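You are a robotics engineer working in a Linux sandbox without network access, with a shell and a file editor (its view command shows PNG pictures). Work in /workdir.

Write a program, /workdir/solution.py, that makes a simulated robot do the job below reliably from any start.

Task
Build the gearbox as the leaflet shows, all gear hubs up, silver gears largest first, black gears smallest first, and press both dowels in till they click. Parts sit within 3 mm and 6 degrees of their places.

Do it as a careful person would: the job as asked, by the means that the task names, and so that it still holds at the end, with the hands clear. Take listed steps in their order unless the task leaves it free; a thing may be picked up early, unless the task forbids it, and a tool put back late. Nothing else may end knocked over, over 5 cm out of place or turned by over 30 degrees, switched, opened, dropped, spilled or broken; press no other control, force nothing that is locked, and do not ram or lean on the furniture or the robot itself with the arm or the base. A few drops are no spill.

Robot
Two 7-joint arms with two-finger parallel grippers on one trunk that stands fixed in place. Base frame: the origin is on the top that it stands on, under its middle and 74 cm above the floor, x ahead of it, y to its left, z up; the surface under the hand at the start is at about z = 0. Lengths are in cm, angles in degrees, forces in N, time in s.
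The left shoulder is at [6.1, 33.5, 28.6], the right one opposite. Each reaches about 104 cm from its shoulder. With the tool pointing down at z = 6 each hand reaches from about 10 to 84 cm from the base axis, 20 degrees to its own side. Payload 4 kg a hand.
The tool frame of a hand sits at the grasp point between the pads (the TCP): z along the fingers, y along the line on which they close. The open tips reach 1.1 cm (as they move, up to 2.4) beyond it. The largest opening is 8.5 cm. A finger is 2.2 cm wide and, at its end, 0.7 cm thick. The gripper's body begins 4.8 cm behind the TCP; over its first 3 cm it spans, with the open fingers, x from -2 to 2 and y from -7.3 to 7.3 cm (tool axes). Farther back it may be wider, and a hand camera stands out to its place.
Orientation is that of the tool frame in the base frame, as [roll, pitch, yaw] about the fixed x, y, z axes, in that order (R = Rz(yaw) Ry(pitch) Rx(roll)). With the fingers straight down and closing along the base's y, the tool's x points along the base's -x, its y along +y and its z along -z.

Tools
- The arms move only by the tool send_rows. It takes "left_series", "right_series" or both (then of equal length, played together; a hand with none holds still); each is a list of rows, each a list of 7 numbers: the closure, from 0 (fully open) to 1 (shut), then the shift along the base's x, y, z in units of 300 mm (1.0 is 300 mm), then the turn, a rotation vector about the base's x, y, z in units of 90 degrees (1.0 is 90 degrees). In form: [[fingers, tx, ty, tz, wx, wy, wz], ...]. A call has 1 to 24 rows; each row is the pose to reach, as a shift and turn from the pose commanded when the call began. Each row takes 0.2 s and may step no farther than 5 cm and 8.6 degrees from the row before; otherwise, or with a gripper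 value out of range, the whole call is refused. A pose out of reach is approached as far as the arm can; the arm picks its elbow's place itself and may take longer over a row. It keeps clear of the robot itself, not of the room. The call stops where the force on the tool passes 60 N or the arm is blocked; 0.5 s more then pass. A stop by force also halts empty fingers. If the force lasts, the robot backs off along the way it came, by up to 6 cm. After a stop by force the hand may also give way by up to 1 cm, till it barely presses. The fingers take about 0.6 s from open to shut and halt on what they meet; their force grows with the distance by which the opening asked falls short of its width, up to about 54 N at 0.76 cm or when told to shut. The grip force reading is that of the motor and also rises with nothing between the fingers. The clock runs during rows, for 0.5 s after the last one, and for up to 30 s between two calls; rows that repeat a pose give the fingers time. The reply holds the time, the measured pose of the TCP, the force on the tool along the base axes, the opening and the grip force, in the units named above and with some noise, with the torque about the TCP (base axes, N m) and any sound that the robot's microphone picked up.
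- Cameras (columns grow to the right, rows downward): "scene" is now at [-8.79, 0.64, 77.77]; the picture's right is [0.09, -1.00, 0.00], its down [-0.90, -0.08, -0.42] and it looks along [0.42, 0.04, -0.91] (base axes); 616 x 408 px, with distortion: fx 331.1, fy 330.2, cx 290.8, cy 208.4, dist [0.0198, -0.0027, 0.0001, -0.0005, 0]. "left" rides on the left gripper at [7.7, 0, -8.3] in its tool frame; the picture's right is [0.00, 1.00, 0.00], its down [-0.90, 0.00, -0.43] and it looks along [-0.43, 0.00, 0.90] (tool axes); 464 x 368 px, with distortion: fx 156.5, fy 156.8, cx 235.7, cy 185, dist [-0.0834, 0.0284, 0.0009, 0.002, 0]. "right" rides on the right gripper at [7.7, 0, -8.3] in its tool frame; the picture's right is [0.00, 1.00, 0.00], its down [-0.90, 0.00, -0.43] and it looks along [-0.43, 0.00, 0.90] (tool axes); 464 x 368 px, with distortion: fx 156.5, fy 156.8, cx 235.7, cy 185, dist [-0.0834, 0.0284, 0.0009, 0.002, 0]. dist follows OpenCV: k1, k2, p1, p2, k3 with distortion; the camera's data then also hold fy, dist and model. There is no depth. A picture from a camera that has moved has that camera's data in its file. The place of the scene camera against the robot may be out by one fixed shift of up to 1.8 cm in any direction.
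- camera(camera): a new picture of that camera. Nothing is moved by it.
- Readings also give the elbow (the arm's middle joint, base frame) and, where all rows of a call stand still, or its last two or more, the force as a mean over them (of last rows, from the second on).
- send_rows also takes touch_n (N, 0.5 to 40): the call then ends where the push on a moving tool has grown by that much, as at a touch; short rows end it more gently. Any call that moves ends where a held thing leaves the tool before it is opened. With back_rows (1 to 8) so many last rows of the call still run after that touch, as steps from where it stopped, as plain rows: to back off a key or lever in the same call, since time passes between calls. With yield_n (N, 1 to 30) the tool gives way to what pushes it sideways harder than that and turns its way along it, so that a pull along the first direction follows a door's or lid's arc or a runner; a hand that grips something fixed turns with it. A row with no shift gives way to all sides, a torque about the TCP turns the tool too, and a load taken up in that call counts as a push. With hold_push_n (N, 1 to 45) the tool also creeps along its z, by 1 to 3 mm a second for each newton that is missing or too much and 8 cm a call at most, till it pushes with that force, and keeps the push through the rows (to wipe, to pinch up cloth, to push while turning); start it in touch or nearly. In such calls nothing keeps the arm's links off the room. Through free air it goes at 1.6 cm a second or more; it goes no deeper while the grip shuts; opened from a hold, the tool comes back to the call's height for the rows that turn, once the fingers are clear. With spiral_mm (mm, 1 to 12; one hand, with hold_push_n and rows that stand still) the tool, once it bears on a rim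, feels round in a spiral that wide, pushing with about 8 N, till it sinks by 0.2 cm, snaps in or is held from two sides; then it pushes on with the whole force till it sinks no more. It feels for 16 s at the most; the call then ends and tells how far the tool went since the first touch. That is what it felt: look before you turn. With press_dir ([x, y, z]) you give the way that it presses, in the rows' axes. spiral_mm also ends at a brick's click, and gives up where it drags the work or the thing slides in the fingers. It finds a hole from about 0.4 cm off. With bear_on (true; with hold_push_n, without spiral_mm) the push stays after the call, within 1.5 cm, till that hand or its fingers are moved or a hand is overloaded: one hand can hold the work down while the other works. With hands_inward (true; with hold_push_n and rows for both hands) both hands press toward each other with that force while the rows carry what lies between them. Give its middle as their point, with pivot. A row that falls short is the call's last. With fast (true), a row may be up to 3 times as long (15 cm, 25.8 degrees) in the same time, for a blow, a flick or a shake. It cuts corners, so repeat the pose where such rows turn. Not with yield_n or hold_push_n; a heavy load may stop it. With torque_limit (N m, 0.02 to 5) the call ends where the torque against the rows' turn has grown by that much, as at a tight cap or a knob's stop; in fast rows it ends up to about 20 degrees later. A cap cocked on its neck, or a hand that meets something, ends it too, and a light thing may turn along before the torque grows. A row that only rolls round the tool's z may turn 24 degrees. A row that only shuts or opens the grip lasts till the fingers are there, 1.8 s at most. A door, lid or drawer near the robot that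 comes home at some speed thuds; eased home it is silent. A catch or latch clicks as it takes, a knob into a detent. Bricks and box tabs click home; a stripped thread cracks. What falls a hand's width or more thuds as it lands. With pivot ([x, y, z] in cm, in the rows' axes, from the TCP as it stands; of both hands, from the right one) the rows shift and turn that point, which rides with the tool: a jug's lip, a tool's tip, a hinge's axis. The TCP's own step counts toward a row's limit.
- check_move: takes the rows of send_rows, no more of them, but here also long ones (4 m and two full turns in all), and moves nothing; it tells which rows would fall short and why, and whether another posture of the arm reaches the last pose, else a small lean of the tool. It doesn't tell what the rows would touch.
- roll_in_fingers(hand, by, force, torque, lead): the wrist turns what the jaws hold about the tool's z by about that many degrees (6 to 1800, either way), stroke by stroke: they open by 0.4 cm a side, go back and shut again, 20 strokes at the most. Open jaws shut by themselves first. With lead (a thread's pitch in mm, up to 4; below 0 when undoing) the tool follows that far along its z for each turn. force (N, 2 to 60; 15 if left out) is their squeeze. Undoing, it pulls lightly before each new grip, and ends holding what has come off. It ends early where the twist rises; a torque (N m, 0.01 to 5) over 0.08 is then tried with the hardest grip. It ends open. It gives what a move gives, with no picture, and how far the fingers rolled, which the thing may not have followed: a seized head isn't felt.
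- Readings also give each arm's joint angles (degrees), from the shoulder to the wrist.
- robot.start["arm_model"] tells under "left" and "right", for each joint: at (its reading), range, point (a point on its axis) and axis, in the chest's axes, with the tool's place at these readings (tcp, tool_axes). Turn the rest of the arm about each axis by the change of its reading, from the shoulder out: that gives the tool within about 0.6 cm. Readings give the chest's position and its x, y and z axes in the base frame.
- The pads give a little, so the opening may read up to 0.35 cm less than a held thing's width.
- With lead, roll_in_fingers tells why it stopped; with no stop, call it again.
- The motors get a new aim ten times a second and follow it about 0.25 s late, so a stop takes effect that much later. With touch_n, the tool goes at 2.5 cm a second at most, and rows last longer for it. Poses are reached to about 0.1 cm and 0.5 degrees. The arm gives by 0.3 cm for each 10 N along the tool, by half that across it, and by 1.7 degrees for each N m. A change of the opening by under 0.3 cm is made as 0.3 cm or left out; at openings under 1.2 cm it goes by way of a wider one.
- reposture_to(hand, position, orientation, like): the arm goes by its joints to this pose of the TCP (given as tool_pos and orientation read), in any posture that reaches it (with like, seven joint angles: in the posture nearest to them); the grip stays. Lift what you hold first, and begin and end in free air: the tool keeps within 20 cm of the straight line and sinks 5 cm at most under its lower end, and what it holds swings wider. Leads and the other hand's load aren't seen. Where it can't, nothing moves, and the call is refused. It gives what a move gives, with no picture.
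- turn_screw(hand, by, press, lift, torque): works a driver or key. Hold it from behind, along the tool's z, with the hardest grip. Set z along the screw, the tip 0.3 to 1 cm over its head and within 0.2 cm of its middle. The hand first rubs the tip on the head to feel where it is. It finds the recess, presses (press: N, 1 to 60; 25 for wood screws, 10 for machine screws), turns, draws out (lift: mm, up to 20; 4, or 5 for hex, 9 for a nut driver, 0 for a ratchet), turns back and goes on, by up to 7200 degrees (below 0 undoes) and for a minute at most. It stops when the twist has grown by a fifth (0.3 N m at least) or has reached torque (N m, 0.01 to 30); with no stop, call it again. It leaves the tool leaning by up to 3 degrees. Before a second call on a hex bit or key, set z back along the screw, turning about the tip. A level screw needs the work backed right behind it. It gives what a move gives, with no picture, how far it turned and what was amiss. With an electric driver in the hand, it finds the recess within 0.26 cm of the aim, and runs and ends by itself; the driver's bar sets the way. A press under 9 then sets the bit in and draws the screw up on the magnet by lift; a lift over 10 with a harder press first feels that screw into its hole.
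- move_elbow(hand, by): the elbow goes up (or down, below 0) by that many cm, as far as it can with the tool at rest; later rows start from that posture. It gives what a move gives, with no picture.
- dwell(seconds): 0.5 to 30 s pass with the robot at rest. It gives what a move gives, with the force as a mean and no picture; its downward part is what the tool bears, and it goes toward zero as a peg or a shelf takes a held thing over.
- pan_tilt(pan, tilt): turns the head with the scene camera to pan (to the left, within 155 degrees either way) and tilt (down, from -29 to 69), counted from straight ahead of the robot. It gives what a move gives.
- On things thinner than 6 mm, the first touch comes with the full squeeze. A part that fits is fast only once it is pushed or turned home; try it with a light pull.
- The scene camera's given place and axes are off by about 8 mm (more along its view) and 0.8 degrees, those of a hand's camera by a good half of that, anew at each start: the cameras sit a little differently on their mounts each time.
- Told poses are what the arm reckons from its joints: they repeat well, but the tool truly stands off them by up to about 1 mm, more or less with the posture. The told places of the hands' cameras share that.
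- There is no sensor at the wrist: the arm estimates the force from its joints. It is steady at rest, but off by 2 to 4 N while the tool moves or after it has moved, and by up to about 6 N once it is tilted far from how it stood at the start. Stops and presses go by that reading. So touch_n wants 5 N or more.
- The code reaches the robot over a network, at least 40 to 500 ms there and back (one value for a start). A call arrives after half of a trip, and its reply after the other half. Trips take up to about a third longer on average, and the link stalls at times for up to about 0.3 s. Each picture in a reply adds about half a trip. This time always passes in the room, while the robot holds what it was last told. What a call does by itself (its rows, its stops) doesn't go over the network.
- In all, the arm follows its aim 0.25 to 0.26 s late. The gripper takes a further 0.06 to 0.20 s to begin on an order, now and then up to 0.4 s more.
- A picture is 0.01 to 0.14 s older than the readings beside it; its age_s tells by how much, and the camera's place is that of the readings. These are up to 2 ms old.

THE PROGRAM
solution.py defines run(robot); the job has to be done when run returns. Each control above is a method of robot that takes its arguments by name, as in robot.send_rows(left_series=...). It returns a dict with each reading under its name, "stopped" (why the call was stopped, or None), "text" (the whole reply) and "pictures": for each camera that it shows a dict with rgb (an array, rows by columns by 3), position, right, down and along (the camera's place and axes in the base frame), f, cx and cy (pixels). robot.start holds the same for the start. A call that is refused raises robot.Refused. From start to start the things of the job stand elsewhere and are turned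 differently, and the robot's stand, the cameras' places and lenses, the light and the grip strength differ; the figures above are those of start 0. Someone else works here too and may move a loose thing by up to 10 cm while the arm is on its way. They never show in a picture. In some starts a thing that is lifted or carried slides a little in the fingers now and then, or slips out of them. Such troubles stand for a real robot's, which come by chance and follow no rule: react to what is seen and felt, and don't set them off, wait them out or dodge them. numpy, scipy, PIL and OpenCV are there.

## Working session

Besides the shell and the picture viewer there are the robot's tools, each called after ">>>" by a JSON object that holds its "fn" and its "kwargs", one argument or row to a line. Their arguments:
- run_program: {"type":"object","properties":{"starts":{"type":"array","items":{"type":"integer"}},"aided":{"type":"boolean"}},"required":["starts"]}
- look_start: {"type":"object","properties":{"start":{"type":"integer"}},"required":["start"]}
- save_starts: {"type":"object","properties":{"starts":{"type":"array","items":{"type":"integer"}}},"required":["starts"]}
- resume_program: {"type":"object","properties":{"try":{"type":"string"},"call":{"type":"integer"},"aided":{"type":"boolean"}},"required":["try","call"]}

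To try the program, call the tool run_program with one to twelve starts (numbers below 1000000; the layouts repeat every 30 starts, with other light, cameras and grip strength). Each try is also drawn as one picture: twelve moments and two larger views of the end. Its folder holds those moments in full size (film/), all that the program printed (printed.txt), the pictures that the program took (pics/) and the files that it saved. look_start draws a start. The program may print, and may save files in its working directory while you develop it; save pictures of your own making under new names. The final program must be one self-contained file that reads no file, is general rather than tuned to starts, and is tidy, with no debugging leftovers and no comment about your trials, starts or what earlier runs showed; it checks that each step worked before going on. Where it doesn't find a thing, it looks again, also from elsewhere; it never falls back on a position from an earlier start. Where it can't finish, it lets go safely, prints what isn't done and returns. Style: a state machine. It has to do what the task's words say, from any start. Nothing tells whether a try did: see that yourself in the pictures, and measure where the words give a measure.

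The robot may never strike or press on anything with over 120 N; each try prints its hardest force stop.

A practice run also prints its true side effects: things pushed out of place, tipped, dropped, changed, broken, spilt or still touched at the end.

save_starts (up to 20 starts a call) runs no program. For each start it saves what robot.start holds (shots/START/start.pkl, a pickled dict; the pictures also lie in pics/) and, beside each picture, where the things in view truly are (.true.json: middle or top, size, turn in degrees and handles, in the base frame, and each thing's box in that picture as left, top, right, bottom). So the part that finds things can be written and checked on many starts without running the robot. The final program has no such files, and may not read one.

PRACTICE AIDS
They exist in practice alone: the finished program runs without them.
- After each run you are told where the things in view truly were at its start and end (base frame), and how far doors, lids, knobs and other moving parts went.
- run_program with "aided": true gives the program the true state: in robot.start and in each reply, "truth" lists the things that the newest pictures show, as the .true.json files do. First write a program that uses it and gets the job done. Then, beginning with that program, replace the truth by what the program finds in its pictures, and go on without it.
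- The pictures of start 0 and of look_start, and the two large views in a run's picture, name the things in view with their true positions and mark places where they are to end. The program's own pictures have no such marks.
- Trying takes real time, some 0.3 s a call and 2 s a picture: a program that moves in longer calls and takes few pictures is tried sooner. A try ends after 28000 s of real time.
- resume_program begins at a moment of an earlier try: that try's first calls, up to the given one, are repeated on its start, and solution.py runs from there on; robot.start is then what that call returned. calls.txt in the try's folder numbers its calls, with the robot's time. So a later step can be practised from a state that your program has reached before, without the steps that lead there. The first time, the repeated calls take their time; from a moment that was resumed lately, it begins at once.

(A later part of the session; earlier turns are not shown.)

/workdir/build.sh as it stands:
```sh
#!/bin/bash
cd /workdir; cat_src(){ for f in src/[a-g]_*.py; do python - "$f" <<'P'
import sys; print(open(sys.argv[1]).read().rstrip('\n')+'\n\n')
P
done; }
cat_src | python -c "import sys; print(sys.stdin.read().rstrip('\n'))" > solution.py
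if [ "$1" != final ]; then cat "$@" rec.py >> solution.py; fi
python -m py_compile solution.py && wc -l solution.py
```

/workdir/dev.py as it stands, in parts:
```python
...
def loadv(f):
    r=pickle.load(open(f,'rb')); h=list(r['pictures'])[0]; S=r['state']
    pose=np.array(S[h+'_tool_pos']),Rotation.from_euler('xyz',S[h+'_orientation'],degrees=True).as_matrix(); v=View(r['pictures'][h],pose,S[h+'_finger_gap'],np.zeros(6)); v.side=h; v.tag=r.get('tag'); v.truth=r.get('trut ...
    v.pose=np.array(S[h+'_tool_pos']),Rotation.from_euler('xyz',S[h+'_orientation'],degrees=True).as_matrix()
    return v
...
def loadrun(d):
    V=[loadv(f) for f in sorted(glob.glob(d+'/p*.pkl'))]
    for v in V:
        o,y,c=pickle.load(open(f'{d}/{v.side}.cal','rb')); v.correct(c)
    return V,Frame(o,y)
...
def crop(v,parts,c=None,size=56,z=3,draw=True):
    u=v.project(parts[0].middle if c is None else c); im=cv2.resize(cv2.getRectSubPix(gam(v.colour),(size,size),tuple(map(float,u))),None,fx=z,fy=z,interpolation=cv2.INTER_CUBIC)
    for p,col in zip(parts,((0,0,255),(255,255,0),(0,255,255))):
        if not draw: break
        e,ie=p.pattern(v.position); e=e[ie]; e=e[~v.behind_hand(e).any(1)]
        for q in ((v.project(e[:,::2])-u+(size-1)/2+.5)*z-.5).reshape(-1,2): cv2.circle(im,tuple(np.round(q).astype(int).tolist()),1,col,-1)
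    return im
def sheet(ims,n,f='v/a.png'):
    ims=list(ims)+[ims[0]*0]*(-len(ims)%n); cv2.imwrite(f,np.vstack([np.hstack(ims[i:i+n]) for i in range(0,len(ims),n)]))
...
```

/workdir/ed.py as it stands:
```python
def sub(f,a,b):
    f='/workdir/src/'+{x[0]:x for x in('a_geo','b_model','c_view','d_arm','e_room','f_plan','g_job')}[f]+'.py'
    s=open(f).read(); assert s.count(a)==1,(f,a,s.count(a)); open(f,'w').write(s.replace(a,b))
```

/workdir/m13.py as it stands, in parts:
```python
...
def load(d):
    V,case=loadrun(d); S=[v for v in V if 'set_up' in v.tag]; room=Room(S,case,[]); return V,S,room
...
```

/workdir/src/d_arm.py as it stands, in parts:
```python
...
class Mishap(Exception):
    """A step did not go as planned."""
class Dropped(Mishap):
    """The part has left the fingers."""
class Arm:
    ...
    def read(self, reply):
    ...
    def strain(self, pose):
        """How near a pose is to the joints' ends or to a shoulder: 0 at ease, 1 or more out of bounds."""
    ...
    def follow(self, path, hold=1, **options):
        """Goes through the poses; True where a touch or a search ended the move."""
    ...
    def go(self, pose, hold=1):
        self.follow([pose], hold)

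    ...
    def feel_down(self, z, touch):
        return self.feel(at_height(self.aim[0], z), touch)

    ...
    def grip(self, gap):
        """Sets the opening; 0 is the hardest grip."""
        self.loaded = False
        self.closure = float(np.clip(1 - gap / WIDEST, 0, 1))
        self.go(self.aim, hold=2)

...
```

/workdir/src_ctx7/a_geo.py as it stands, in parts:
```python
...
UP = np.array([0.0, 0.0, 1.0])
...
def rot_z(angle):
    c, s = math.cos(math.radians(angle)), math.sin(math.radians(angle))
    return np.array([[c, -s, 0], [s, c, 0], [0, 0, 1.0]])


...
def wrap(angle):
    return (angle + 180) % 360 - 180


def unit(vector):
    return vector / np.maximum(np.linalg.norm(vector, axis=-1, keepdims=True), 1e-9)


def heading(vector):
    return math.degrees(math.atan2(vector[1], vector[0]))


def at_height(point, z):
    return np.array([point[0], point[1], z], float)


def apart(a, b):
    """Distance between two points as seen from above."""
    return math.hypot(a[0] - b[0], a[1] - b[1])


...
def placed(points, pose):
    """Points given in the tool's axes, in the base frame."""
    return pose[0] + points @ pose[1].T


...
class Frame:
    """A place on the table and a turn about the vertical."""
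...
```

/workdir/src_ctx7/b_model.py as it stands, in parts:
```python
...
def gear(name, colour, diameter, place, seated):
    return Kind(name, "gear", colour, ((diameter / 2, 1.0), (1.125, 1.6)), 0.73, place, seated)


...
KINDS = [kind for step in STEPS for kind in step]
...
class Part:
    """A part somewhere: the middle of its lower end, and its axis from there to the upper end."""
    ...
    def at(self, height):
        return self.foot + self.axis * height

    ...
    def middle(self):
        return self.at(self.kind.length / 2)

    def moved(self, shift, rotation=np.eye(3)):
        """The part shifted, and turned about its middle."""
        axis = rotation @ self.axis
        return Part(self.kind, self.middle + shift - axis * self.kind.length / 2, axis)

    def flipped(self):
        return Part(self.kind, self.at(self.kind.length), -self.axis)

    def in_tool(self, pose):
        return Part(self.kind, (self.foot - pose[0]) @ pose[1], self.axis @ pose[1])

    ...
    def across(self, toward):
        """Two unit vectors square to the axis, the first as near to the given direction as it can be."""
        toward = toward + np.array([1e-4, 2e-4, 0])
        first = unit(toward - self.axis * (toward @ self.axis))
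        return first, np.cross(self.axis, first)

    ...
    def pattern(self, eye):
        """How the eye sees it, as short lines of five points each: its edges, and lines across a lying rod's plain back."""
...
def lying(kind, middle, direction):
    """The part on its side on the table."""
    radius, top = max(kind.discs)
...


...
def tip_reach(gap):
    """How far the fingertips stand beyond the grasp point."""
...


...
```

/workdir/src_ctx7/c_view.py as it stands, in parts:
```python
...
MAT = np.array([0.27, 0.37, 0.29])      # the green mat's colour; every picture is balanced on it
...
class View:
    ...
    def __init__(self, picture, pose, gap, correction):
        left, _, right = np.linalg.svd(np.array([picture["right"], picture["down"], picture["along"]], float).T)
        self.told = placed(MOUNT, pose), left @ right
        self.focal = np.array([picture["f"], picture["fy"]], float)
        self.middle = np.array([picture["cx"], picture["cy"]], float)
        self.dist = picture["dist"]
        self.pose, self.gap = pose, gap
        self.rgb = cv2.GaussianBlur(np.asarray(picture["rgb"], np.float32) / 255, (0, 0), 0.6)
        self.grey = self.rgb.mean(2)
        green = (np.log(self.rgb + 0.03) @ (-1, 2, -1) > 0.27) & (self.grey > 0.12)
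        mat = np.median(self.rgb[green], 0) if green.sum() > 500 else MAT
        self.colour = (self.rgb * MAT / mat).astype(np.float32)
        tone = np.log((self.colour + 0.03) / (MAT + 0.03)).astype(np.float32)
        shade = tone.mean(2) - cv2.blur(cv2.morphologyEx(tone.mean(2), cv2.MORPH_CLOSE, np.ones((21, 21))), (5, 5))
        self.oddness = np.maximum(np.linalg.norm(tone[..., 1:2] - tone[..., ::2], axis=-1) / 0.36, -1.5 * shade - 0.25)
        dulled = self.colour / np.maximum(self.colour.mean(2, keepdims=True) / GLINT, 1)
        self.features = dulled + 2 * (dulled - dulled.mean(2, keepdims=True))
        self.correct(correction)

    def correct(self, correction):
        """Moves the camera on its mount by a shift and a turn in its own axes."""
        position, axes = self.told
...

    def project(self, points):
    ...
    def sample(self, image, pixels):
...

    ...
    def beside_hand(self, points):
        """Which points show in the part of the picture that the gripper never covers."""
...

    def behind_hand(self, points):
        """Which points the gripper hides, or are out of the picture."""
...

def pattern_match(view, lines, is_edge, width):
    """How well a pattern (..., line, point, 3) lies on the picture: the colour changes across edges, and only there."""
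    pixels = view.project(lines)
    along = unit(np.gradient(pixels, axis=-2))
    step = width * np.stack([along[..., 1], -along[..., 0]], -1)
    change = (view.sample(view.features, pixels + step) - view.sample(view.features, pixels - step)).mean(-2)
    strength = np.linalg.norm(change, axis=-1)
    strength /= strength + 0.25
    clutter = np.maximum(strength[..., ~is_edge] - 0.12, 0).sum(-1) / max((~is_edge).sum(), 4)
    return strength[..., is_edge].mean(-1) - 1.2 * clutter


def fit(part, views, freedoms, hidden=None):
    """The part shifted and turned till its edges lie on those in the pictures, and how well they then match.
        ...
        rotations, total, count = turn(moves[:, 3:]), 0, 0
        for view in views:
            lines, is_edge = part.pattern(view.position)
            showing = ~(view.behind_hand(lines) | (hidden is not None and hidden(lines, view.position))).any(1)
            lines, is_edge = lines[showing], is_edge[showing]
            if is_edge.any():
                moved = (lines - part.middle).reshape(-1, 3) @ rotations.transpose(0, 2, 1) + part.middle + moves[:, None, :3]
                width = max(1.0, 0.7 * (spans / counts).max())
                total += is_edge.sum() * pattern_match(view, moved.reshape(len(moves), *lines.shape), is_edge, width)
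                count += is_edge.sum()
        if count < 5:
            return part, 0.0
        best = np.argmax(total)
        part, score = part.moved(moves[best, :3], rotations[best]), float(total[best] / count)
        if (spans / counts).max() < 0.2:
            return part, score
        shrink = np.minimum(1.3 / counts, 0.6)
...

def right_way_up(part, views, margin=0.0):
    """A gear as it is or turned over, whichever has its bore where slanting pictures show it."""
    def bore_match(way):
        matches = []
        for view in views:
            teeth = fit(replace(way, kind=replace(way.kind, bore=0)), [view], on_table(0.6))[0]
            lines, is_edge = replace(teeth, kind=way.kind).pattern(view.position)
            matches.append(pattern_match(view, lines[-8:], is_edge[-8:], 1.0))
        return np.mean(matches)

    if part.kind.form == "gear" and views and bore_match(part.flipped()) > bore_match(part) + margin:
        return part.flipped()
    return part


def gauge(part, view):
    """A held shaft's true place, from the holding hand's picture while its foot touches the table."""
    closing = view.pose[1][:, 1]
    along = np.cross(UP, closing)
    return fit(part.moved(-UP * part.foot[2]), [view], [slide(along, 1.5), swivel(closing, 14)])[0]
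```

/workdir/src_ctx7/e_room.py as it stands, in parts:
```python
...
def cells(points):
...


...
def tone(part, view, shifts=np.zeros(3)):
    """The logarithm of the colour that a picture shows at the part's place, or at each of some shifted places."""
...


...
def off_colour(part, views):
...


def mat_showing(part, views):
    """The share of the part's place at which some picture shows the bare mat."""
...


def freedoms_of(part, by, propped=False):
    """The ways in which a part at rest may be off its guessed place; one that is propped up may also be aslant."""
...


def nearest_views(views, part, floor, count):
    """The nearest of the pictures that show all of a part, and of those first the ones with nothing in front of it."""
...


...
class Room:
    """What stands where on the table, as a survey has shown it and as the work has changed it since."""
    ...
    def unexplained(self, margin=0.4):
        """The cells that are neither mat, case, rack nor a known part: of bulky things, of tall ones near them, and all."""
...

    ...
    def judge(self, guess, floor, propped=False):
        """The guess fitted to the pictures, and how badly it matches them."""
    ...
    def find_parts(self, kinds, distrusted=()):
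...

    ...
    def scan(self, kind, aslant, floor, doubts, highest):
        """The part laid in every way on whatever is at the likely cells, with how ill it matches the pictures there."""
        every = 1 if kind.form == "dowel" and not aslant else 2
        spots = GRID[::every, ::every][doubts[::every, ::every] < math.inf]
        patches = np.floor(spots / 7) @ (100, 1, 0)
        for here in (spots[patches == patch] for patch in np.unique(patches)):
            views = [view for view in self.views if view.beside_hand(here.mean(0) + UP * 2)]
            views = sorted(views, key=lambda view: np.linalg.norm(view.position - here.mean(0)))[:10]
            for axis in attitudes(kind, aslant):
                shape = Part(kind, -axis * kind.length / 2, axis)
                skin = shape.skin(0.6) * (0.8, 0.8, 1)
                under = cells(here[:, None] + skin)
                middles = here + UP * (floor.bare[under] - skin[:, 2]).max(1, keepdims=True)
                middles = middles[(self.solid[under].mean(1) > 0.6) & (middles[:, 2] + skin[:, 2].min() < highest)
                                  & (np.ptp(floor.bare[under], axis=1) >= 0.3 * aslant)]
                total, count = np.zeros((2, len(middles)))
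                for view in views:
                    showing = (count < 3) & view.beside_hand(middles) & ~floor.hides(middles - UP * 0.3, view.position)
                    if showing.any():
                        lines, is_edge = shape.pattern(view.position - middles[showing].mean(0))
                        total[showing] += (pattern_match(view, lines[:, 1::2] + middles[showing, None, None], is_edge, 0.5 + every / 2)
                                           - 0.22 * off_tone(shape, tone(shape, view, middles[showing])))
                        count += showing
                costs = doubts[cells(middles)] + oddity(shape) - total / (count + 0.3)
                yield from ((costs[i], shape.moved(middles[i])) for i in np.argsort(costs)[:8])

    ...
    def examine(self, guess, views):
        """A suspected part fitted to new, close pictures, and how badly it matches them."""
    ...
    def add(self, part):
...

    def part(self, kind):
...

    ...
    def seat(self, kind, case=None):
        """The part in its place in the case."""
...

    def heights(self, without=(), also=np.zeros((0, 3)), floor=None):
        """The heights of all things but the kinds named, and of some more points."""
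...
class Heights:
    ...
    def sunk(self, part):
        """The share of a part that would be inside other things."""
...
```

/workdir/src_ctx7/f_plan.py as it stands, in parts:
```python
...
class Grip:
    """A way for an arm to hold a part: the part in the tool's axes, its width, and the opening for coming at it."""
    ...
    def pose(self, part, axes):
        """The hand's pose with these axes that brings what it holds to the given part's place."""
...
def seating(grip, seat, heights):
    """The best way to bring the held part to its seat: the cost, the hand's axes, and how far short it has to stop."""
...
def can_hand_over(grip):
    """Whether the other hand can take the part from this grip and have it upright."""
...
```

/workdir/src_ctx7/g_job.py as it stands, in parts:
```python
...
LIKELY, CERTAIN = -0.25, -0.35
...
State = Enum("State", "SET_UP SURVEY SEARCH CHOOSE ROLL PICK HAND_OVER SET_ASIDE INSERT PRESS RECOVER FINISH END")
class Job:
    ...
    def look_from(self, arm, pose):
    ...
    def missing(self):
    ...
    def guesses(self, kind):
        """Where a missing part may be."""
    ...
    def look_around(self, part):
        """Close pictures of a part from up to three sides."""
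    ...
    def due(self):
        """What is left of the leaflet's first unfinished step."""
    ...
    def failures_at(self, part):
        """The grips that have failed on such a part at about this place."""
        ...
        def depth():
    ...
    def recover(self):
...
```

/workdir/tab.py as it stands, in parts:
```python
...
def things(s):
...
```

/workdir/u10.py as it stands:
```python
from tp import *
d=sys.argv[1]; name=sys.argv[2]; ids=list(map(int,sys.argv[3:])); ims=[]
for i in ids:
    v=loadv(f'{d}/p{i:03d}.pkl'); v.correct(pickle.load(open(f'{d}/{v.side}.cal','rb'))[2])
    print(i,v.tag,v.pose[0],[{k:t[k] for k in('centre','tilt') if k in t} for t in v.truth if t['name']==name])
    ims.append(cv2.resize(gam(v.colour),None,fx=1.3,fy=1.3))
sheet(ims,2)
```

```bash
cd /workdir; cat > w1.py <<'E'
from tp import *
d='runs/035_start170'
V,case=loadrun(d)
a,b=(pickle.load(open(f'{d}/{s}.cal','rb')) for s in('left','right'))
case=Frame((a[0]+b[0])/2,(a[1]+b[1])/2)
print({t['name'] for l in range(30) for t in things(l)})
W=V[65:83]; print({v.tag for v in W})
room=Room(W,case,KINDS[:2]); print(room.rack); room.find_parts(KINDS[2:])
k=KINDS[2]; g=lying(k,(38.1,-21.1,0),190)
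room.views=W+V[83:86]; floor=room.heights(floor=room.built)
p,c=room.judge(g,floor); print(p.middle,p.axis,c)
views=nearest_views(room.views,p,floor,5)
print([v.file[-8:] for v in views],fit(p,views[:3],freedoms_of(p,.3),floor.hides)[1],off_colour(p,views[:3]),mat_showing(p,views),floor.sunk(p))
for v in views:
    l,e=p.pattern(v.position); print(pattern_match(v,l,e,1.0),pattern_match(v,l[e],e[e],1.0),tone(p,v))
sheet([crop(v,[p],size=130,z=3) for v in views[:3]]+[crop(v,[p],size=130,z=3,draw=False) for v in views[:3]],3)
im=np.stack([room.solid*120,(room.built>0)*120,room.unexplained()[2]*200],-1).astype(np.uint8)[::-1,::-1]
cv2.imwrite('v/b.png',cv2.resize(im[50:400,300:750],None,fx=2,fy=2,interpolation=0))
E
python w1.py
```

```text
{'largest silver gear', 'large black gear', 'silver layshaft', 'sealed bearing', 'medium silver gear', 'small black gear', 'kick ratchet', 'kick pinion', 'short kick spindle', 'large silver gear', 'medium black gear', 'hollow dowel', 'drilled wooden block', 'small silver gear', 'black mainshaft'}
{'survey.tour.look_from'}
Frame(origin=array([ 44.9, -31.9,   0. ]), yaw=92)
[ 38.1  -21.53   1.11] [-0.99 -0.15 -0.09] -0.1720981419288925
['p084.pkl', 'p085.pkl', 'p086.pkl', 'p079.pkl', 'p077.pkl'] 0.20199698840196317 0.0 0.0 0.05327868852459016
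0.1906895935535431 0.1906896 [-1.83 -1.75 -1.78]
0.21428126868876543 0.21478708 [-1.7  -1.64 -1.61]
0.19815898727286946 0.19925447 [-1.29 -1.25 -1.19]
0.2304194294593551 0.23285002 [-1.51 -1.43 -1.4 ]
0.22254235121336852 0.23530944 [-1.42 -1.33 -1.33]
```

View /workdir/v/a.png

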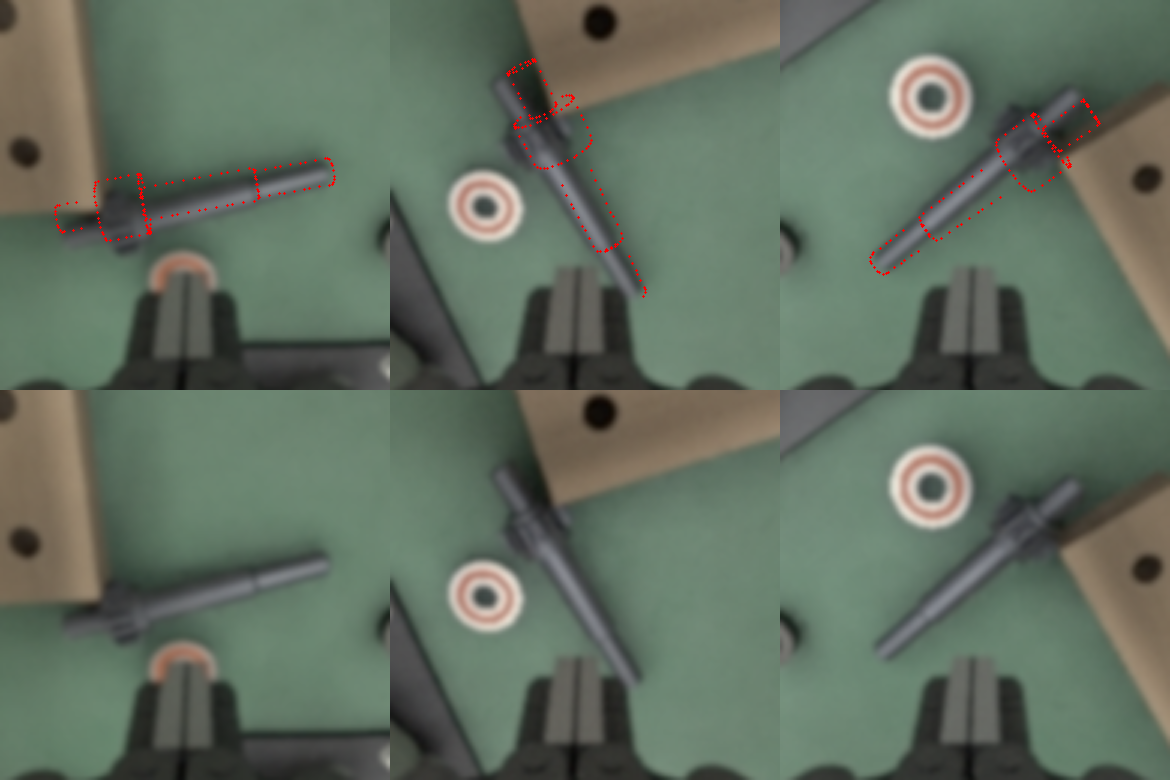

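View /workdir/v/b.png

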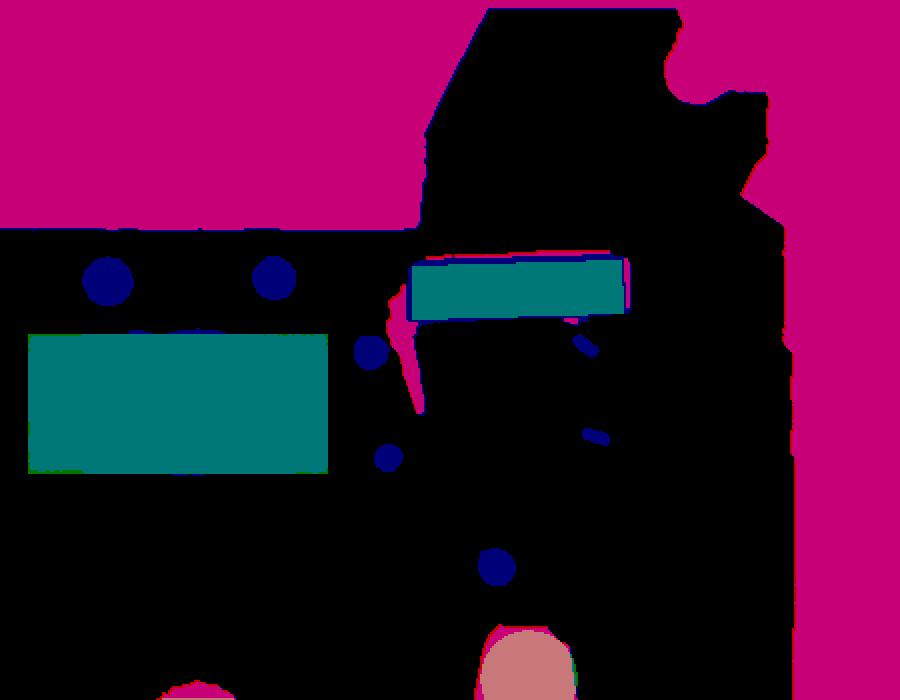

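```bash
cd /workdir; cat > w2.py <<'E'
import pickle,glob,collections
C=collections.defaultdict(list)
for f in sorted(glob.glob('runs/*/p[0-9]*.pkl')):
    try: r=pickle.load(open(f,'rb'))
    except Exception as e: continue
    for t in r.get('truth') or []:
        if any(w in t['name'] for w in('shaft','spindle')) and t.get('tilt',0)>30 and t['centre'][2]<7:
            C[f.split('/')[1],t['name'],tuple(round(x) for x in t['centre'])].append((int(f[-7:-4]),t))
for k,v in C.items():
    if len(v)>2: print(k,len(v),v[0][0],v[-1][0],{a:b for a,b in v[0][1].items() if a not in('name','box')})
E
python w2.py | cut -c1-260; du -sh runs; df -h . | tail -1
```

```text
('008_start0', 'short kick spindle', (23, -24, 1)) 15 2 16 {'centre': [22.7, -24.4, 0.9], 'size': [2.1, 2.1, 7.5], 'yaw': 39.0, 'tilt': 95, 'foot_top_z': [-0.9, 2.7]}
('009_start0', 'short kick spindle', (23, -24, 1)) 63 1 63 {'centre': [22.7, -24.4, 0.9], 'size': [2.1, 2.1, 7.5], 'yaw': 39.0, 'tilt': 95, 'foot_top_z': [-0.9, 2.7]}
('011_start18', 'short kick spindle', (17, -3, 1)) 24 1 24 {'centre': [16.7, -3.0, 0.9], 'size': [2.1, 2.1, 7.5], 'yaw': 86.0, 'tilt': 95, 'foot_top_z': [-0.6, 2.4]}
('020_start38', 'short kick spindle', (44, -7, 1)) 24 1 24 {'centre': [44.5, -6.9, 0.9], 'size': [2.1, 2.1, 7.5], 'yaw': -160.0, 'tilt': 95, 'foot_top_z': [-0.7, 2.6]}
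('020_start48', 'short kick spindle', (17, -3, 1)) 24 1 24 {'centre': [16.7, -3.0, 0.9], 'size': [2.1, 2.1, 7.5], 'yaw': 86.0, 'tilt': 95, 'foot_top_z': [-0.6, 2.4]}
('021_start68', 'short kick spindle', (44, -7, 1)) 26 1 26 {'centre': [44.5, -6.9, 0.9], 'size': [2.1, 2.1, 7.5], 'yaw': -160.0, 'tilt': 95, 'foot_top_z': [-0.7, 2.6]}
('022_start60', 'silver layshaft', (27, 55, 1)) 72 51 122 {'centre': [26.8, 55.4, 0.9], 'size': [2.1, 2.1, 10.5], 'yaw': 153.0, 'tilt': 93, 'foot_top_z': [-0.5, 2.3]}
('022_start61', 'silver layshaft', (36, -8, 6)) 87 32 118 {'centre': [35.6, -8.3, 5.5], 'size': [2.1, 2.1, 10.5], 'yaw': -148.0, 'tilt': 82, 'foot_top_z': [3.4, 7.6]}
('022_start61', 'black mainshaft', (36, -2, 5)) 70 49 118 {'centre': [36.2, -1.5, 5.3], 'size': [2.6, 2.6, 11.9], 'yaw': -53.0, 'tilt': 68, 'foot_top_z': [1.6, 8.9]}
('025_start78', 'short kick spindle', (17, -3, 1)) 26 1 26 {'centre': [16.7, -3.0, 0.9], 'size': [2.1, 2.1, 7.5], 'yaw': 86.0, 'tilt': 95, 'foot_top_z': [-0.6, 2.4]}
('028_start98', 'short kick spindle', (44, -7, 1)) 31 1 31 {'centre': [44.5, -6.9, 0.9], 'size': [2.1, 2.1, 7.5], 'yaw': -160.0, 'tilt': 95, 'foot_top_z': [-0.7, 2.6]}
('028_start98', 'short kick spindle', (22, 24, 1)) 4 33 39 {'centre': [22.1, 23.6, 0.9], 'size': [2.1, 2.1, 7.5], 'yaw': 83.0, 'tilt': 95, 'foot_top_z': [-0.9, 2.7]}
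('030_start148', 'short kick spindle', (21, -32, 1)) 22 35 56 {'centre': [21.0, -32.4, 0.9], 'size': [2.1, 2.1, 7.5], 'yaw': 148.0, 'tilt': 95, 'foot_top_z': [-0.7, 2.5]}
('035_start170', 'black mainshaft', (38, -21, 1)) 218 55 272 {'centre': [38.1, -21.1, 1.1], 'size': [2.6, 2.6, 11.9], 'yaw': 109.0, 'tilt': 95, 'foot_top_z': [-1.2, 3.4]}
('035_start178', 'silver layshaft', (49, -8, 1)) 25 37 61 {'centre': [49.1, -8.0, 0.9], 'size': [2.1, 2.1, 10.5], 'yaw': 131.0, 'tilt': 93, 'foot_top_z': [-0.6, 2.4]}
4.4G	runs
/dev/vda        252G  5.9G   76G   8% /
```

```bash
cd /workdir; cat > w3.py <<'E'
from tp import *
CASES=[('035_start170','black mainshaft',(38.1,-21.1),range(66,87)),('022_start60','silver layshaft',(26.8,55.4),range(51,75)),('035_start178','silver layshaft',(49.1,-8),range(37,61)),
('030_start148','short kick spindle',(21,-32.4),range(35,56)),('028_start98','short kick spindle',(44.5,-6.9),range(1,31)),('025_start78','short kick spindle',(16.7,-3),range(1,26))]
def load(d,ids):
    V=[]
    for i in ids:
        v=loadv(f'runs/{d}/p{i:03d}.pkl'); v.correct(pickle.load(open(f'runs/{d}/{v.side}.cal','rb'))[2]); V.append(v)
    return V
if __name__=='__main__':
  ims=[]
  for d,name,c,ids in CASES:
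    V=load(d,ids); m=np.array([*c,1.]); V=sorted([v for v in V if v.beside_hand(m)],key=lambda v:np.linalg.norm(v.position-m))[:2]
    for v in V:
        u=tuple(map(float,v.project(m))); cr=lambda im:cv2.resize(cv2.getRectSubPix(im,(100,100),u),None,fx=2,fy=2,interpolation=cv2.INTER_CUBIC)
        g=lambda a:cv2.cvtColor((np.clip(a,0,1)*255).astype(np.uint8),cv2.COLOR_GRAY2BGR)
        tone=np.log((v.colour+.01)/(MAT+.01)); ch=np.linalg.norm(tone[...,1:2]-tone[...,::2],axis=-1)/.36
        ims+=[cr(gam(v.colour)),cr(g(v.oddness/1.2)),cr(g(ch/1.2))]
  sheet(ims,6)
E
python w3.py
```

```text
(no output)
```

View /workdir/v/a.png

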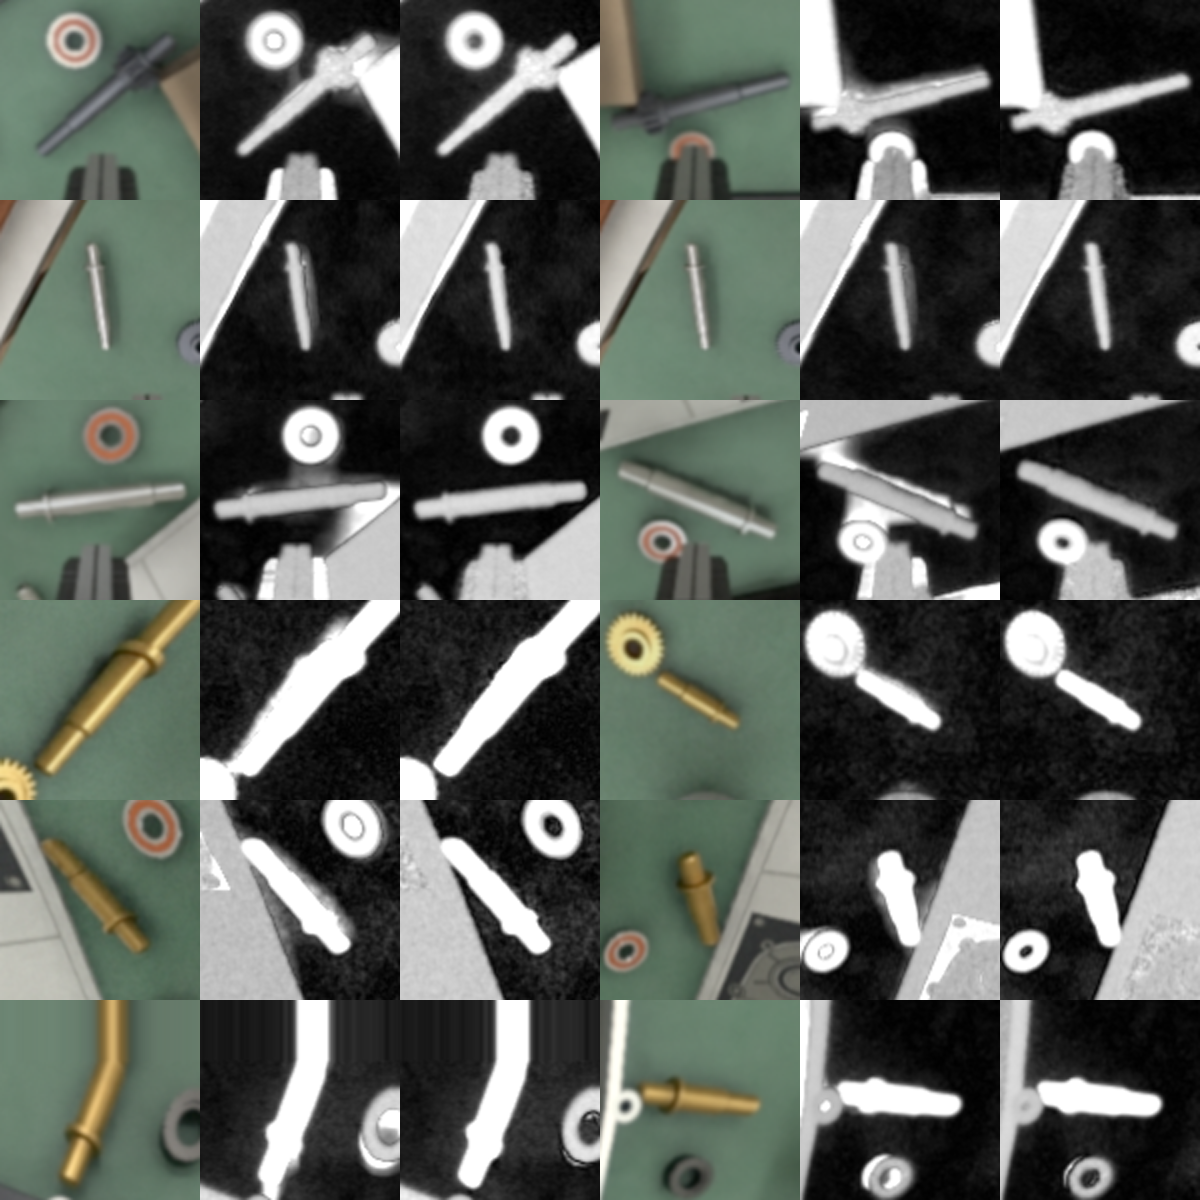

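```bash
cd /workdir; cat > e2.py <<'E'
from ed import sub
sub('c','''        self.oddness = np.maximum(np.linalg.norm(tone[..., 1:2] - tone[..., ::2], axis=-1) / 0.36, -1.5 * shade - 0.25)
''','''        self.hue = np.linalg.norm(tone[..., 1:2] - tone[..., ::2], axis=-1) / 0.36
        self.oddness = np.maximum(self.hue, -1.5 * shade - 0.25)
''')
sub('c','''        self.correct(correction)

    def correct(''','''        self.keyed = np.dstack([self.features, KEY * np.minimum(self.hue, 0.9)])
        self.correct(correction)

    def correct(''')
sub('c','''def pattern_match(view, lines, is_edge, width):''','''KEY=0.8
def pattern_match(view, part, lines, is_edge, width):''')
sub('c','''    change = (view.sample(view.features, pixels + step) - view.sample(view.features, pixels - step)).mean(-2)''',
'''    image = view.keyed if part.kind.form == "shaft" and abs(part.axis[2]) < 0.7 else view.features
    change = (view.sample(image, pixels + step) - view.sample(image, pixels - step)).mean(-2)''')
sub('c','''pattern_match(view, moved.reshape''','''pattern_match(view, part, moved.reshape''')
sub('e','''pattern_match(view, lines[:, 1::2]''','''pattern_match(view, shape, lines[:, 1::2]''')
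s=open('src/c_view.py').read(); a=s.index('def right_way_up'); b=s.index('def gauge'); open('src/c_view.py','w').write(s[:a]+s[b:])
E
python e2.py; cat > w4.py <<'E'
import dev
from w3 import *
for key in map(float,sys.argv[1:]):
  dev.KEY=key; print('KEY',key)
  for d,name,c,ids in CASES:
    V=load(d,ids); a,b=(pickle.load(open(f'runs/{d}/{s}.cal','rb')) for s in('left','right')); case=Frame((a[0]+b[0])/2,(a[1]+b[1])/2)
    W=[v for v in V if 'tour' in v.tag or 'set_up' in v.tag]; k=next(k for k in KINDS if k.name==name)
    room=Room(W,case,[]); floor=room.heights(floor=room.built); out=[]
    for views in(W,V):
      room.views=views
      R=sorted([room.judge(lying(k,np.array([*c,0])+(.3,-.3,0),h),floor) for h in range(0,360,10) if room.solid[cells(lying(k,np.array([*c,0]),h).at(np.linspace(.5,k.length-.5,8)[:,None]))].mean()>.7],key=lambda r:r[1])
      p=R[0][0]; rev=[r[1] for r in R if r[0].axis@p.axis<0]
      out.append('%s h%.0f %.2f rev %.2f'%(p.middle[:2]-c,heading(p.axis),R[0][1],min(rev+[9])))
    if d=='035_start170':
      for m,ax in(((51.76,-15.08,1.11),(-.08,-.99,-.09)),((52.43,-14.11,1.11),(-.18,.98,-.09)),((39.98,-7.53,1.96),(.04,1,-.09))):
        ax=unit(np.array(ax)); room.views=load(d,range(36,63)); out.append('false %.2f'%room.judge(Part(k,np.array(m)-ax*k.length/2,ax),floor)[1])
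    print(d,*out,sep=' | ',flush=True)
E
python w4.py 0 0.8
```

```text
KEY 0.0
035_start170 | [ 0.12 -0.19] h-167 -0.22 rev -0.12 | [0.09 0.02] h-167 -0.19 rev 0.09 | false -0.17 | false -0.18 | false 0.27
022_start60 | [0.01 0.07] h-144 -0.34 rev -0.30 | [0.01 0.07] h-144 -0.34 rev -0.30
035_start178 | [ 0.06 -0.  ] h51 -0.33 rev -0.31 | [-0.05 -0.03] h52 -0.35 rev -0.32
030_start148 | [-0.18  0.02] h60 -0.36 rev -0.36 | [-0.05  0.02] h59 -0.39 rev -0.38
028_start98 | [ 0.08 -0.03] h-55 -0.39 rev -0.30 | [ 0.08 -0.03] h-55 -0.39 rev -0.30
025_start78 | [0.09 0.02] h174 -0.40 rev -0.29 | [0.09 0.02] h174 -0.40 rev -0.29
KEY 0.8
035_start170 | [0.06 0.04] h-167 -0.40 rev -0.24 | [0.01 0.04] h-167 -0.37 rev -0.26 | false -0.19 | false -0.17 | false 0.20
022_start60 | [0.03 0.1 ] h-142 -0.48 rev -0.44 | [0.03 0.1 ] h-142 -0.48 rev -0.44
035_start178 | [ 0.01 -0.08] h51 -0.46 rev -0.43 | [-0.06 -0.03] h51 -0.47 rev -0.43
030_start148 | [0.03 0.07] h-122 -0.42 rev -0.42 | [0.   0.01] h58 -0.45 rev -0.43
028_start98 | [ 0.06 -0.07] h-55 -0.47 rev -0.37 | [ 0.06 -0.07] h-55 -0.47 rev -0.37
025_start78 | [0.08 0.03] h174 -0.48 rev -0.35 | [0.08 0.03] h174 -0.48 rev -0.35
```

```bash
cd /workdir; cat > e3.py <<'E'
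from ed import sub
sub('c','KEY=0.8\n','')
sub('c','KEY * np.minimum','0.8 * np.minimum')
sub('c','''image = view.keyed if part.kind.form == "shaft" and abs(part.axis[2]) < 0.7 else view.features''','''image = view.keyed if part.is_lying_shaft else view.features''')
sub('b','''    def moved(self, shift''','''    @property
    def is_lying_shaft(self):
        return self.kind.form == "shaft" and abs(self.axis[2]) < 0.7

    @property
    def is_flat(self):
        """Whether one of its ends rests squarely on the table."""
        return abs(self.axis[2]) > 0.99 and self.middle[2] < self.kind.length / 2 + 0.25

    def moved(self, shift''')
sub('c','''def gauge(part, view):''','''def collar_showing(part, view):
    """How clearly something stands out from a shaft's outline where its collar should be; this tells its ends apart."""
    (_, bottom), (radius, top) = part.kind.discs[:2]
    heights = np.array([bottom - 0.6, (bottom + top) / 2, top + 0.6])[:, None] + np.linspace(-0.3, 0.3, 7)
    aside = part.across(view.position - part.middle)[1] * (radius + 0.8) / 2
    points = np.stack([part.at(heights[..., None]) + side * aside for side in (-1, 1)], 1)
    below, on, above = view.sample(view.keyed, view.project(points))
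    contrast = np.minimum(np.linalg.norm(on - below, axis=-1), np.linalg.norm(on - above, axis=-1))
    return float((np.minimum(contrast, 0.4) * ~view.behind_hand(points).any(0)).mean(0).max())


def gauge(part, view):''')
sub('e','''        return part, 0.22 * off_colour''','''        if part.is_lying_shaft:
            score += 0.6 * np.mean([collar_showing(part, view) for view in views[:3]]) - 0.1
        return part, 0.22 * off_colour''')
sub('e','''        ways = [guess] + [guess.flipped()] * (guess.kind.form == "gear")''','''        ways = [guess] + [guess.flipped()] * (guess.kind.form == "gear" or guess.is_lying_shaft)''')
sub('e','''        part, cost, _ = min(judged, key=lambda option: option[1] + option[2])
        return right_way_up(part, views), cost
''','''        return min(judged, key=lambda option: option[1] + option[2])[:2]
''')
sub('e','''            return right_way_up(seen, [view], margin=0.05)''','''            return seen''')
E
python e3.py; python w4.py 0.8
```

```text
KEY 0.8
035_start170 | [0.06 0.04] h-167 -0.52 rev -0.18 | [0.01 0.04] h-167 -0.49 rev -0.18 | false -0.12 | false -0.11 | false 0.20
022_start60 | [0.03 0.1 ] h-142 -0.49 rev -0.36 | [0.03 0.1 ] h-142 -0.49 rev -0.36
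035_start178 | [ 0.01 -0.08] h51 -0.45 rev -0.36 | [-0.05 -0.03] h52 -0.48 rev -0.37
030_start148 | [-0.18  0.02] h61 -0.41 rev -0.37 | [0.   0.01] h58 -0.48 rev -0.39
028_start98 | [ 0.06 -0.07] h-55 -0.56 rev -0.38 | [ 0.06 -0.07] h-55 -0.56 rev -0.38
025_start78 | [0.08 0.03] h174 -0.61 rev -0.32 | [0.08 0.03] h174 -0.61 rev -0.32
```

```bash
cd /workdir; cat > e4.py <<'E'
from ed import sub
# planning: gears on edge, gears whose hub side is not known
sub('f','''    opening: float
    shallow''','''    opening: float
    sure: bool              # whether it is known which side of the part is which
    shallow''')
sub('f','''    @property
    def bites(self):''','''    @property
    def resting_lean(self):
        """The lean of the hand at which the part could rest on the table, lying or on end."""
        rests = (0, 90, -90) if self.held.kind.is_rod else (180 * (abs(self.lean) > 100),)
        return 0 if self.endwise else min((wrap(self.lean - rest) for rest in rests), key=abs)

    @property
    def bites(self):''')
sub('f','''        yield part.at(0.5) - up * 0.38, 2 * kind.radius''','''        yield part.at(0.5) - UP * (0.98 - 0.6 * up[2]), 2 * kind.radius''')
sub('f','''        if kind.form == "gear" and part.axis[2] > 0.9:''','''        if kind.form == "gear" and part.axis[2] > 0.97:''')
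sub('f','''    return Grip(arm, part.in_tool((point - axes @ (sidelong, 0, tip_reach(width)), axes)), width, round(width + play, 1))''',
'''    held = part.in_tool((point - axes @ (sidelong, 0, tip_reach(width)), axes))
    return Grip(arm, held, width, round(width + play, 1), sure=part.kind.form != "gear" or part.is_flat)''')
sub('f','''    rests = (0, 90, -90) if grip.held.kind.is_rod else (0, 180)
    lean = 0 if grip.endwise else min((wrap(grip.lean - rest) for rest in rests), key=abs)
    laden, options = grip.laden, []
''','''    lean, laden, options = np.clip(grip.resting_lean, -46, 46), grip.laden, []
''')
sub('f','''                ends = [axis] + [-axis] * grip.held.kind.is_even if abs(axis[2]) < 0.7 else [np.array([-1.0, 0, 0])]''',
'''                lies = grip.held.kind.is_rod and abs(axis[2]) < 0.7
                ends = [axis] + [-axis] * grip.held.kind.is_even if lies else [np.array([-1.0, 0, 0])]''')
sub('g','''        if grip.held.kind not in self.due():
            return 0.0, State.SET_ASIDE
        cost = seating(grip, self.room.seat(grip.held.kind), heights)[0]
        return min([(cost, State.INSERT), (6.0 if can_hand_over(grip) else math.inf, State.HAND_OVER), (25.0, State.SET_ASIDE)],
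                   key=lambda option: option[0])
''','''        options = [(25.0 + 0.1 * max(abs(grip.resting_lean) - 40, 0), State.SET_ASIDE)]
        if grip.held.kind in self.due() and grip.sure:
            options.append((seating(grip, self.room.seat(grip.held.kind), heights)[0], State.INSERT))
            options += [(6.0, State.HAND_OVER)] * can_hand_over(grip)
        return min(options, key=lambda option: option[0])
''')
sub('f','''        return not grip.endwise and abs(grip.lean - 90) < 22 and grip.held.at(kind.length)[0] < -2.1''','''        return bool(not grip.endwise and abs(grip.lean - 90) < 22 and grip.held.at(kind.length)[0] < -2.1)''')
sub('g','''        if seen.axis @ part.axis < 0:
            self.room.loose[self.room.loose.index(part)] = seen
            self.tries[self.kind] += 1
            return State.CHOOSE
''','''        if self.kind.form == "gear" and grip.sure and self.hub_is_up(seen) != (seen.axis[2] > 0):
            self.room.loose[self.room.loose.index(part)] = seen.flipped()
            self.bad_grips.pop()
            self.tries[self.kind] += 0.5
            return State.CHOOSE
''')
sub('g','''    def take_hold(self, grip):''','''    def hub_is_up(self, gear):
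        """Whether fingertips that straddle the middle of a gear on the table come down past a hub."""
        arm, gap, hover = self.grip.arm, 2.7, self.grip.arm.aim
        lowest = np.array([-1.1 * np.sign(round(self.axes[2, 0], 1)), 0, tip_reach(gap)])
        over = at_height(gear.middle, 2.4) - self.axes @ lowest, self.axes
        arm.grip(gap)
        arm.go(over)
        touched = arm.feel_down(over[0][2] - 2, touch=7)
        height = placed(lowest, arm.pose)[2]
        arm.follow([over, hover])
        arm.grip(self.grip.opening)
        if not touched or not 0.7 < height < 1.9:
            raise Mishap(f"its top is felt at {height:.2f} cm")
        return height < 1.3

    def take_hold(self, grip):''')
# pressing is repeated where it was broken off
sub('g','''        except Dropped:
            if depth() < -0.4:
                raise
            return State.PRESS
''','''        except Dropped:
            return State.PRESS
''')
sub('g','''        arm, kind = self.grip.arm, self.kind
        gap = 0.0 if kind.is_rod else 1.6
''','''        arm, kind = self.grip.arm, self.kind
        self.presses += 1
        gap = 0.0 if kind.is_rod else 1.6
''')
sub('g','''        if abs(standing_out) > 0.3:
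            raise Mishap(f"it is felt {standing_out:.2f} cm above its place")
        self.fitted.append(kind)
        return State.CHOOSE
''','''        if standing_out > 0.3 and self.presses < 3:
            raise Mishap(f"it is felt {standing_out:.2f} cm above its place")
        self.presses = 0
        if abs(standing_out) > 0.3:
            raise Dropped("it is not on its seat")
        self.fitted.append(kind)
        return State.CHOOSE
''')
sub('g','''    def recover(self):
''','''    def recover(self):
        if 0 < self.presses < 4:
            return State.PRESS
        self.presses = 0
''')
sub('g','''        self.slides = Counter()
''','''        self.slides = Counter()
        self.searches = Counter()   # how often each part has been sought in vain
        self.presses = 0            # how often the part in work has been pressed without being found home
''')
# searching
sub('g','''        """Goes to look closely at a part that has given trouble, and wherever one that the survey has missed may be."""
        if part := self.room.part(self.kind):
            self.room.loose.remove(part)''','''        """Goes to look closely at lying shafts, at a part that has given trouble, and wherever a missing one may be."""
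        for part in [part for part in self.room.loose if part.kind == self.kind or part.is_lying_shaft]:
            self.room.loose.remove(part)''')
sub('g','''        for kind in self.missing():
            candidates = []
            for guess in self.guesses(kind):
                part, cost = self.room.examine(guess, self.look_around(guess))
                if cost < LIKELY:
                    candidates.append((cost + 0.05 * len(self.failures_at(part)), part))
                    if candidates[-1][0] < CERTAIN:
                        break
            if candidates:
                self.room.add(min(candidates, key=lambda candidate: candidate[0])[1])
        self.dropped &= {kind.name for kind in self.missing()}
        return State.CHOOSE
''','''        for kind in self.missing():
            if kind in self.due() or not self.searches[kind]:
                self.seek(kind)
        self.dropped &= {kind.name for kind in self.missing()}
        return State.CHOOSE

    def seek(self, kind):
        """Adds the likeliest candidate for a missing part to the room; failed grips count against a place."""
        candidates = []
        for guess in self.guesses(kind):
            part, cost = self.room.examine(guess, self.look_around(guess))
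            doubted = cost + 0.05 * len(self.failures_at(part))
            if (cost if kind in self.due() else 2 * doubted - cost) < LIKELY:
                candidates.append((doubted, part))
                if doubted < CERTAIN:
                    break
        if candidates:
            self.room.add(min(candidates, key=lambda candidate: candidate[0])[1])
        else:
            self.searches[kind] += 1
''')
sub('g','''        raise Mishap("no finger room at it" if part else "it is not in sight")''','''        self.tries[self.kind] += 1.5
        raise Mishap("no finger room at it" if part else "it is not in sight")''')
sub('g','''        arm, pose, stroke = self.roll_plan
        self.tries[self.kind] += 0.5
''','''        (arm, pose, stroke), part = self.roll_plan, self.room.part(self.kind)
        self.tries[self.kind] += 0.5
''')
sub('g','''            raise Mishap("the fingertips do not bear on it")''','''            self.bad_grips.append((arm, part, pose[1]))
            raise Mishap("the fingertips do not bear on it")''')
sub('g','''        part = self.room.part(self.kind)
        self.room.loose[self.room.loose.index(part)] = part.moved(stroke / 2)''','''        self.room.loose[self.room.loose.index(part)] = part.moved(stroke / 2)''')
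sub('g','''        views = [self.look_from(arm, pose) for pose in poses]
''','''        askew = rot_z((0, 35, -35)[self.searches[self.kind] % 3])
        poses = [(at, askew @ axes if arm.strain((at, askew @ axes)) < 0.9 else axes) for at, axes in poses]
        views = [self.look_from(arm, pose) for pose in poses]
''')
E
python e4.py; ./build.sh; cat runs/035_start178/printed.txt | cut -c1-150;  grep NOTE runs/035_start178/moves.txt | tail -12 | cut -c1-260; grep -E " PIC " runs/035_start178/moves.txt | tail -4
```

```text
1990 solution.py
INSERT silver layshaft: it slipped out of the fingers
INSERT kick ratchet: it slipped out of the fingers
INSERT hollow dowel: it slipped out of the fingers
PICK hollow dowel: the fingers closed to 0.00 cm, not to 1.20
HAND_OVER hollow dowel: it slipped out of the fingers
PICK hollow dowel: the fingers closed to 0.00 cm, not to 2.56
CHOOSE hollow dowel: no finger room at it
CHOOSE hollow dowel: no finger room at it
CHOOSE hollow dowel: no finger room at it
CHOOSE hollow dowel: no finger room at it
CHOOSE hollow dowel: no finger room at it
CHOOSE hollow dowel: no finger room at it
CHOOSE hollow dowel: no finger room at it
Not fitted: hollow dowel (far boss)
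time 3013.2 calls 1301 pics 372 cpu 373
1008 NOTE found [('hollow dowel', [56.6, 13.3, 0.6])]
1017 NOTE verify hollow dowel [56.59 13.33  0.6 ] [ 0.99 -0.11  0.  ] -> (array([56.62, 13.09,  0.6 ]), array([1.  , 0.08, 0.  ])) [-0.4  -0.38]
1063 NOTE found [('hollow dowel', [56.7, 13.3, 0.6])]
1073 NOTE verify hollow dowel [56.73 13.26  0.6 ] [ 0.99 -0.13  0.  ] -> (array([56.62, 13.12,  0.6 ]), array([1.  , 0.05, 0.  ])) [-0.4 -0.4]
1120 NOTE found [('hollow dowel', [56.7, 13.0, 0.6])]
1129 NOTE verify hollow dowel [56.67 13.01  0.6 ] [ 0.99 -0.14  0.  ] -> (array([56.61, 13.14,  0.6 ]), array([1.  , 0.07, 0.  ])) [-0.36 -0.36]
1175 NOTE found [('hollow dowel', [56.5, 13.3, 0.6])]
1185 NOTE verify hollow dowel [56.55 13.3   0.6 ] [ 0.99 -0.12  0.  ] -> (array([56.65, 13.11,  0.6 ]), array([1.  , 0.07, 0.  ])) [-0.4 -0.4]
1232 NOTE found [('hollow dowel', [56.6, 13.2, 0.6])]
1241 NOTE verify hollow dowel [56.6  13.17  0.6 ] [-1.    0.07  0.  ] -> (array([56.6 , 13.09,  0.6 ]), array([-1.  , -0.09,  0.  ])) [-0.37 -0.38]
1287 NOTE found [('hollow dowel', [56.6, 13.3, 0.6])]
1297 NOTE verify hollow dowel [56.63 13.29  0.6 ] [-0.99  0.11  0.  ] -> (array([56.61, 13.08,  0.6 ]), array([-1.  , -0.05,  0.  ])) [-0.39 -0.37]
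1286 PIC 369 survey.tour.look_from
1292 PIC 370 search.look_around
1295 PIC 371 search.look_around
1297 PIC 372 search.look_around
```

```bash
cd /workdir; grep -n "def seek\|def hub_is_up\|askew\|resting_lean" src/*.py | cut -c1-120; python u10.py runs/035_start178 "hollow dowel" 370 371 372 369
```

```text
src/f_plan.py:28:    def resting_lean(self):
src/f_plan.py:162:    lean, laden, options = np.clip(grip.resting_lean, -46, 46), grip.laden, []
src/g_job.py:86:        askew = rot_z((0, 35, -35)[self.searches[self.kind] % 3])
src/g_job.py:87:        poses = [(at, askew @ axes if arm.strain((at, askew @ axes)) < 0.9 else axes) for at, axes in po
src/g_job.py:150:    def seek(self, kind):
src/g_job.py:208:        options = [(25.0 + 0.1 * max(abs(grip.resting_lean) - 40, 0), State.SET_ASIDE)]
src/g_job.py:304:    def hub_is_up(self, gear):
370 search.look_around [56.7  13.24 13.5 ] [{'centre': [56.7, 13.2, 0.6], 'tilt': 90}]
371 search.look_around [56.62 13.28 18.42] [{'centre': [28.4, -4.9, 6.4], 'tilt': 179}, {'centre': [56.7, 13.2, 0.6], 'tilt': 90}]
372 search.look_around [56.67 13.3  13.16] [{'centre': [56.7, 13.2, 0.6], 'tilt': 90}]
369 survey.tour.look_from [  9.99 -58.02  21.98] [{'centre': [56.7, 13.2, 0.6], 'tilt': 90}]
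```

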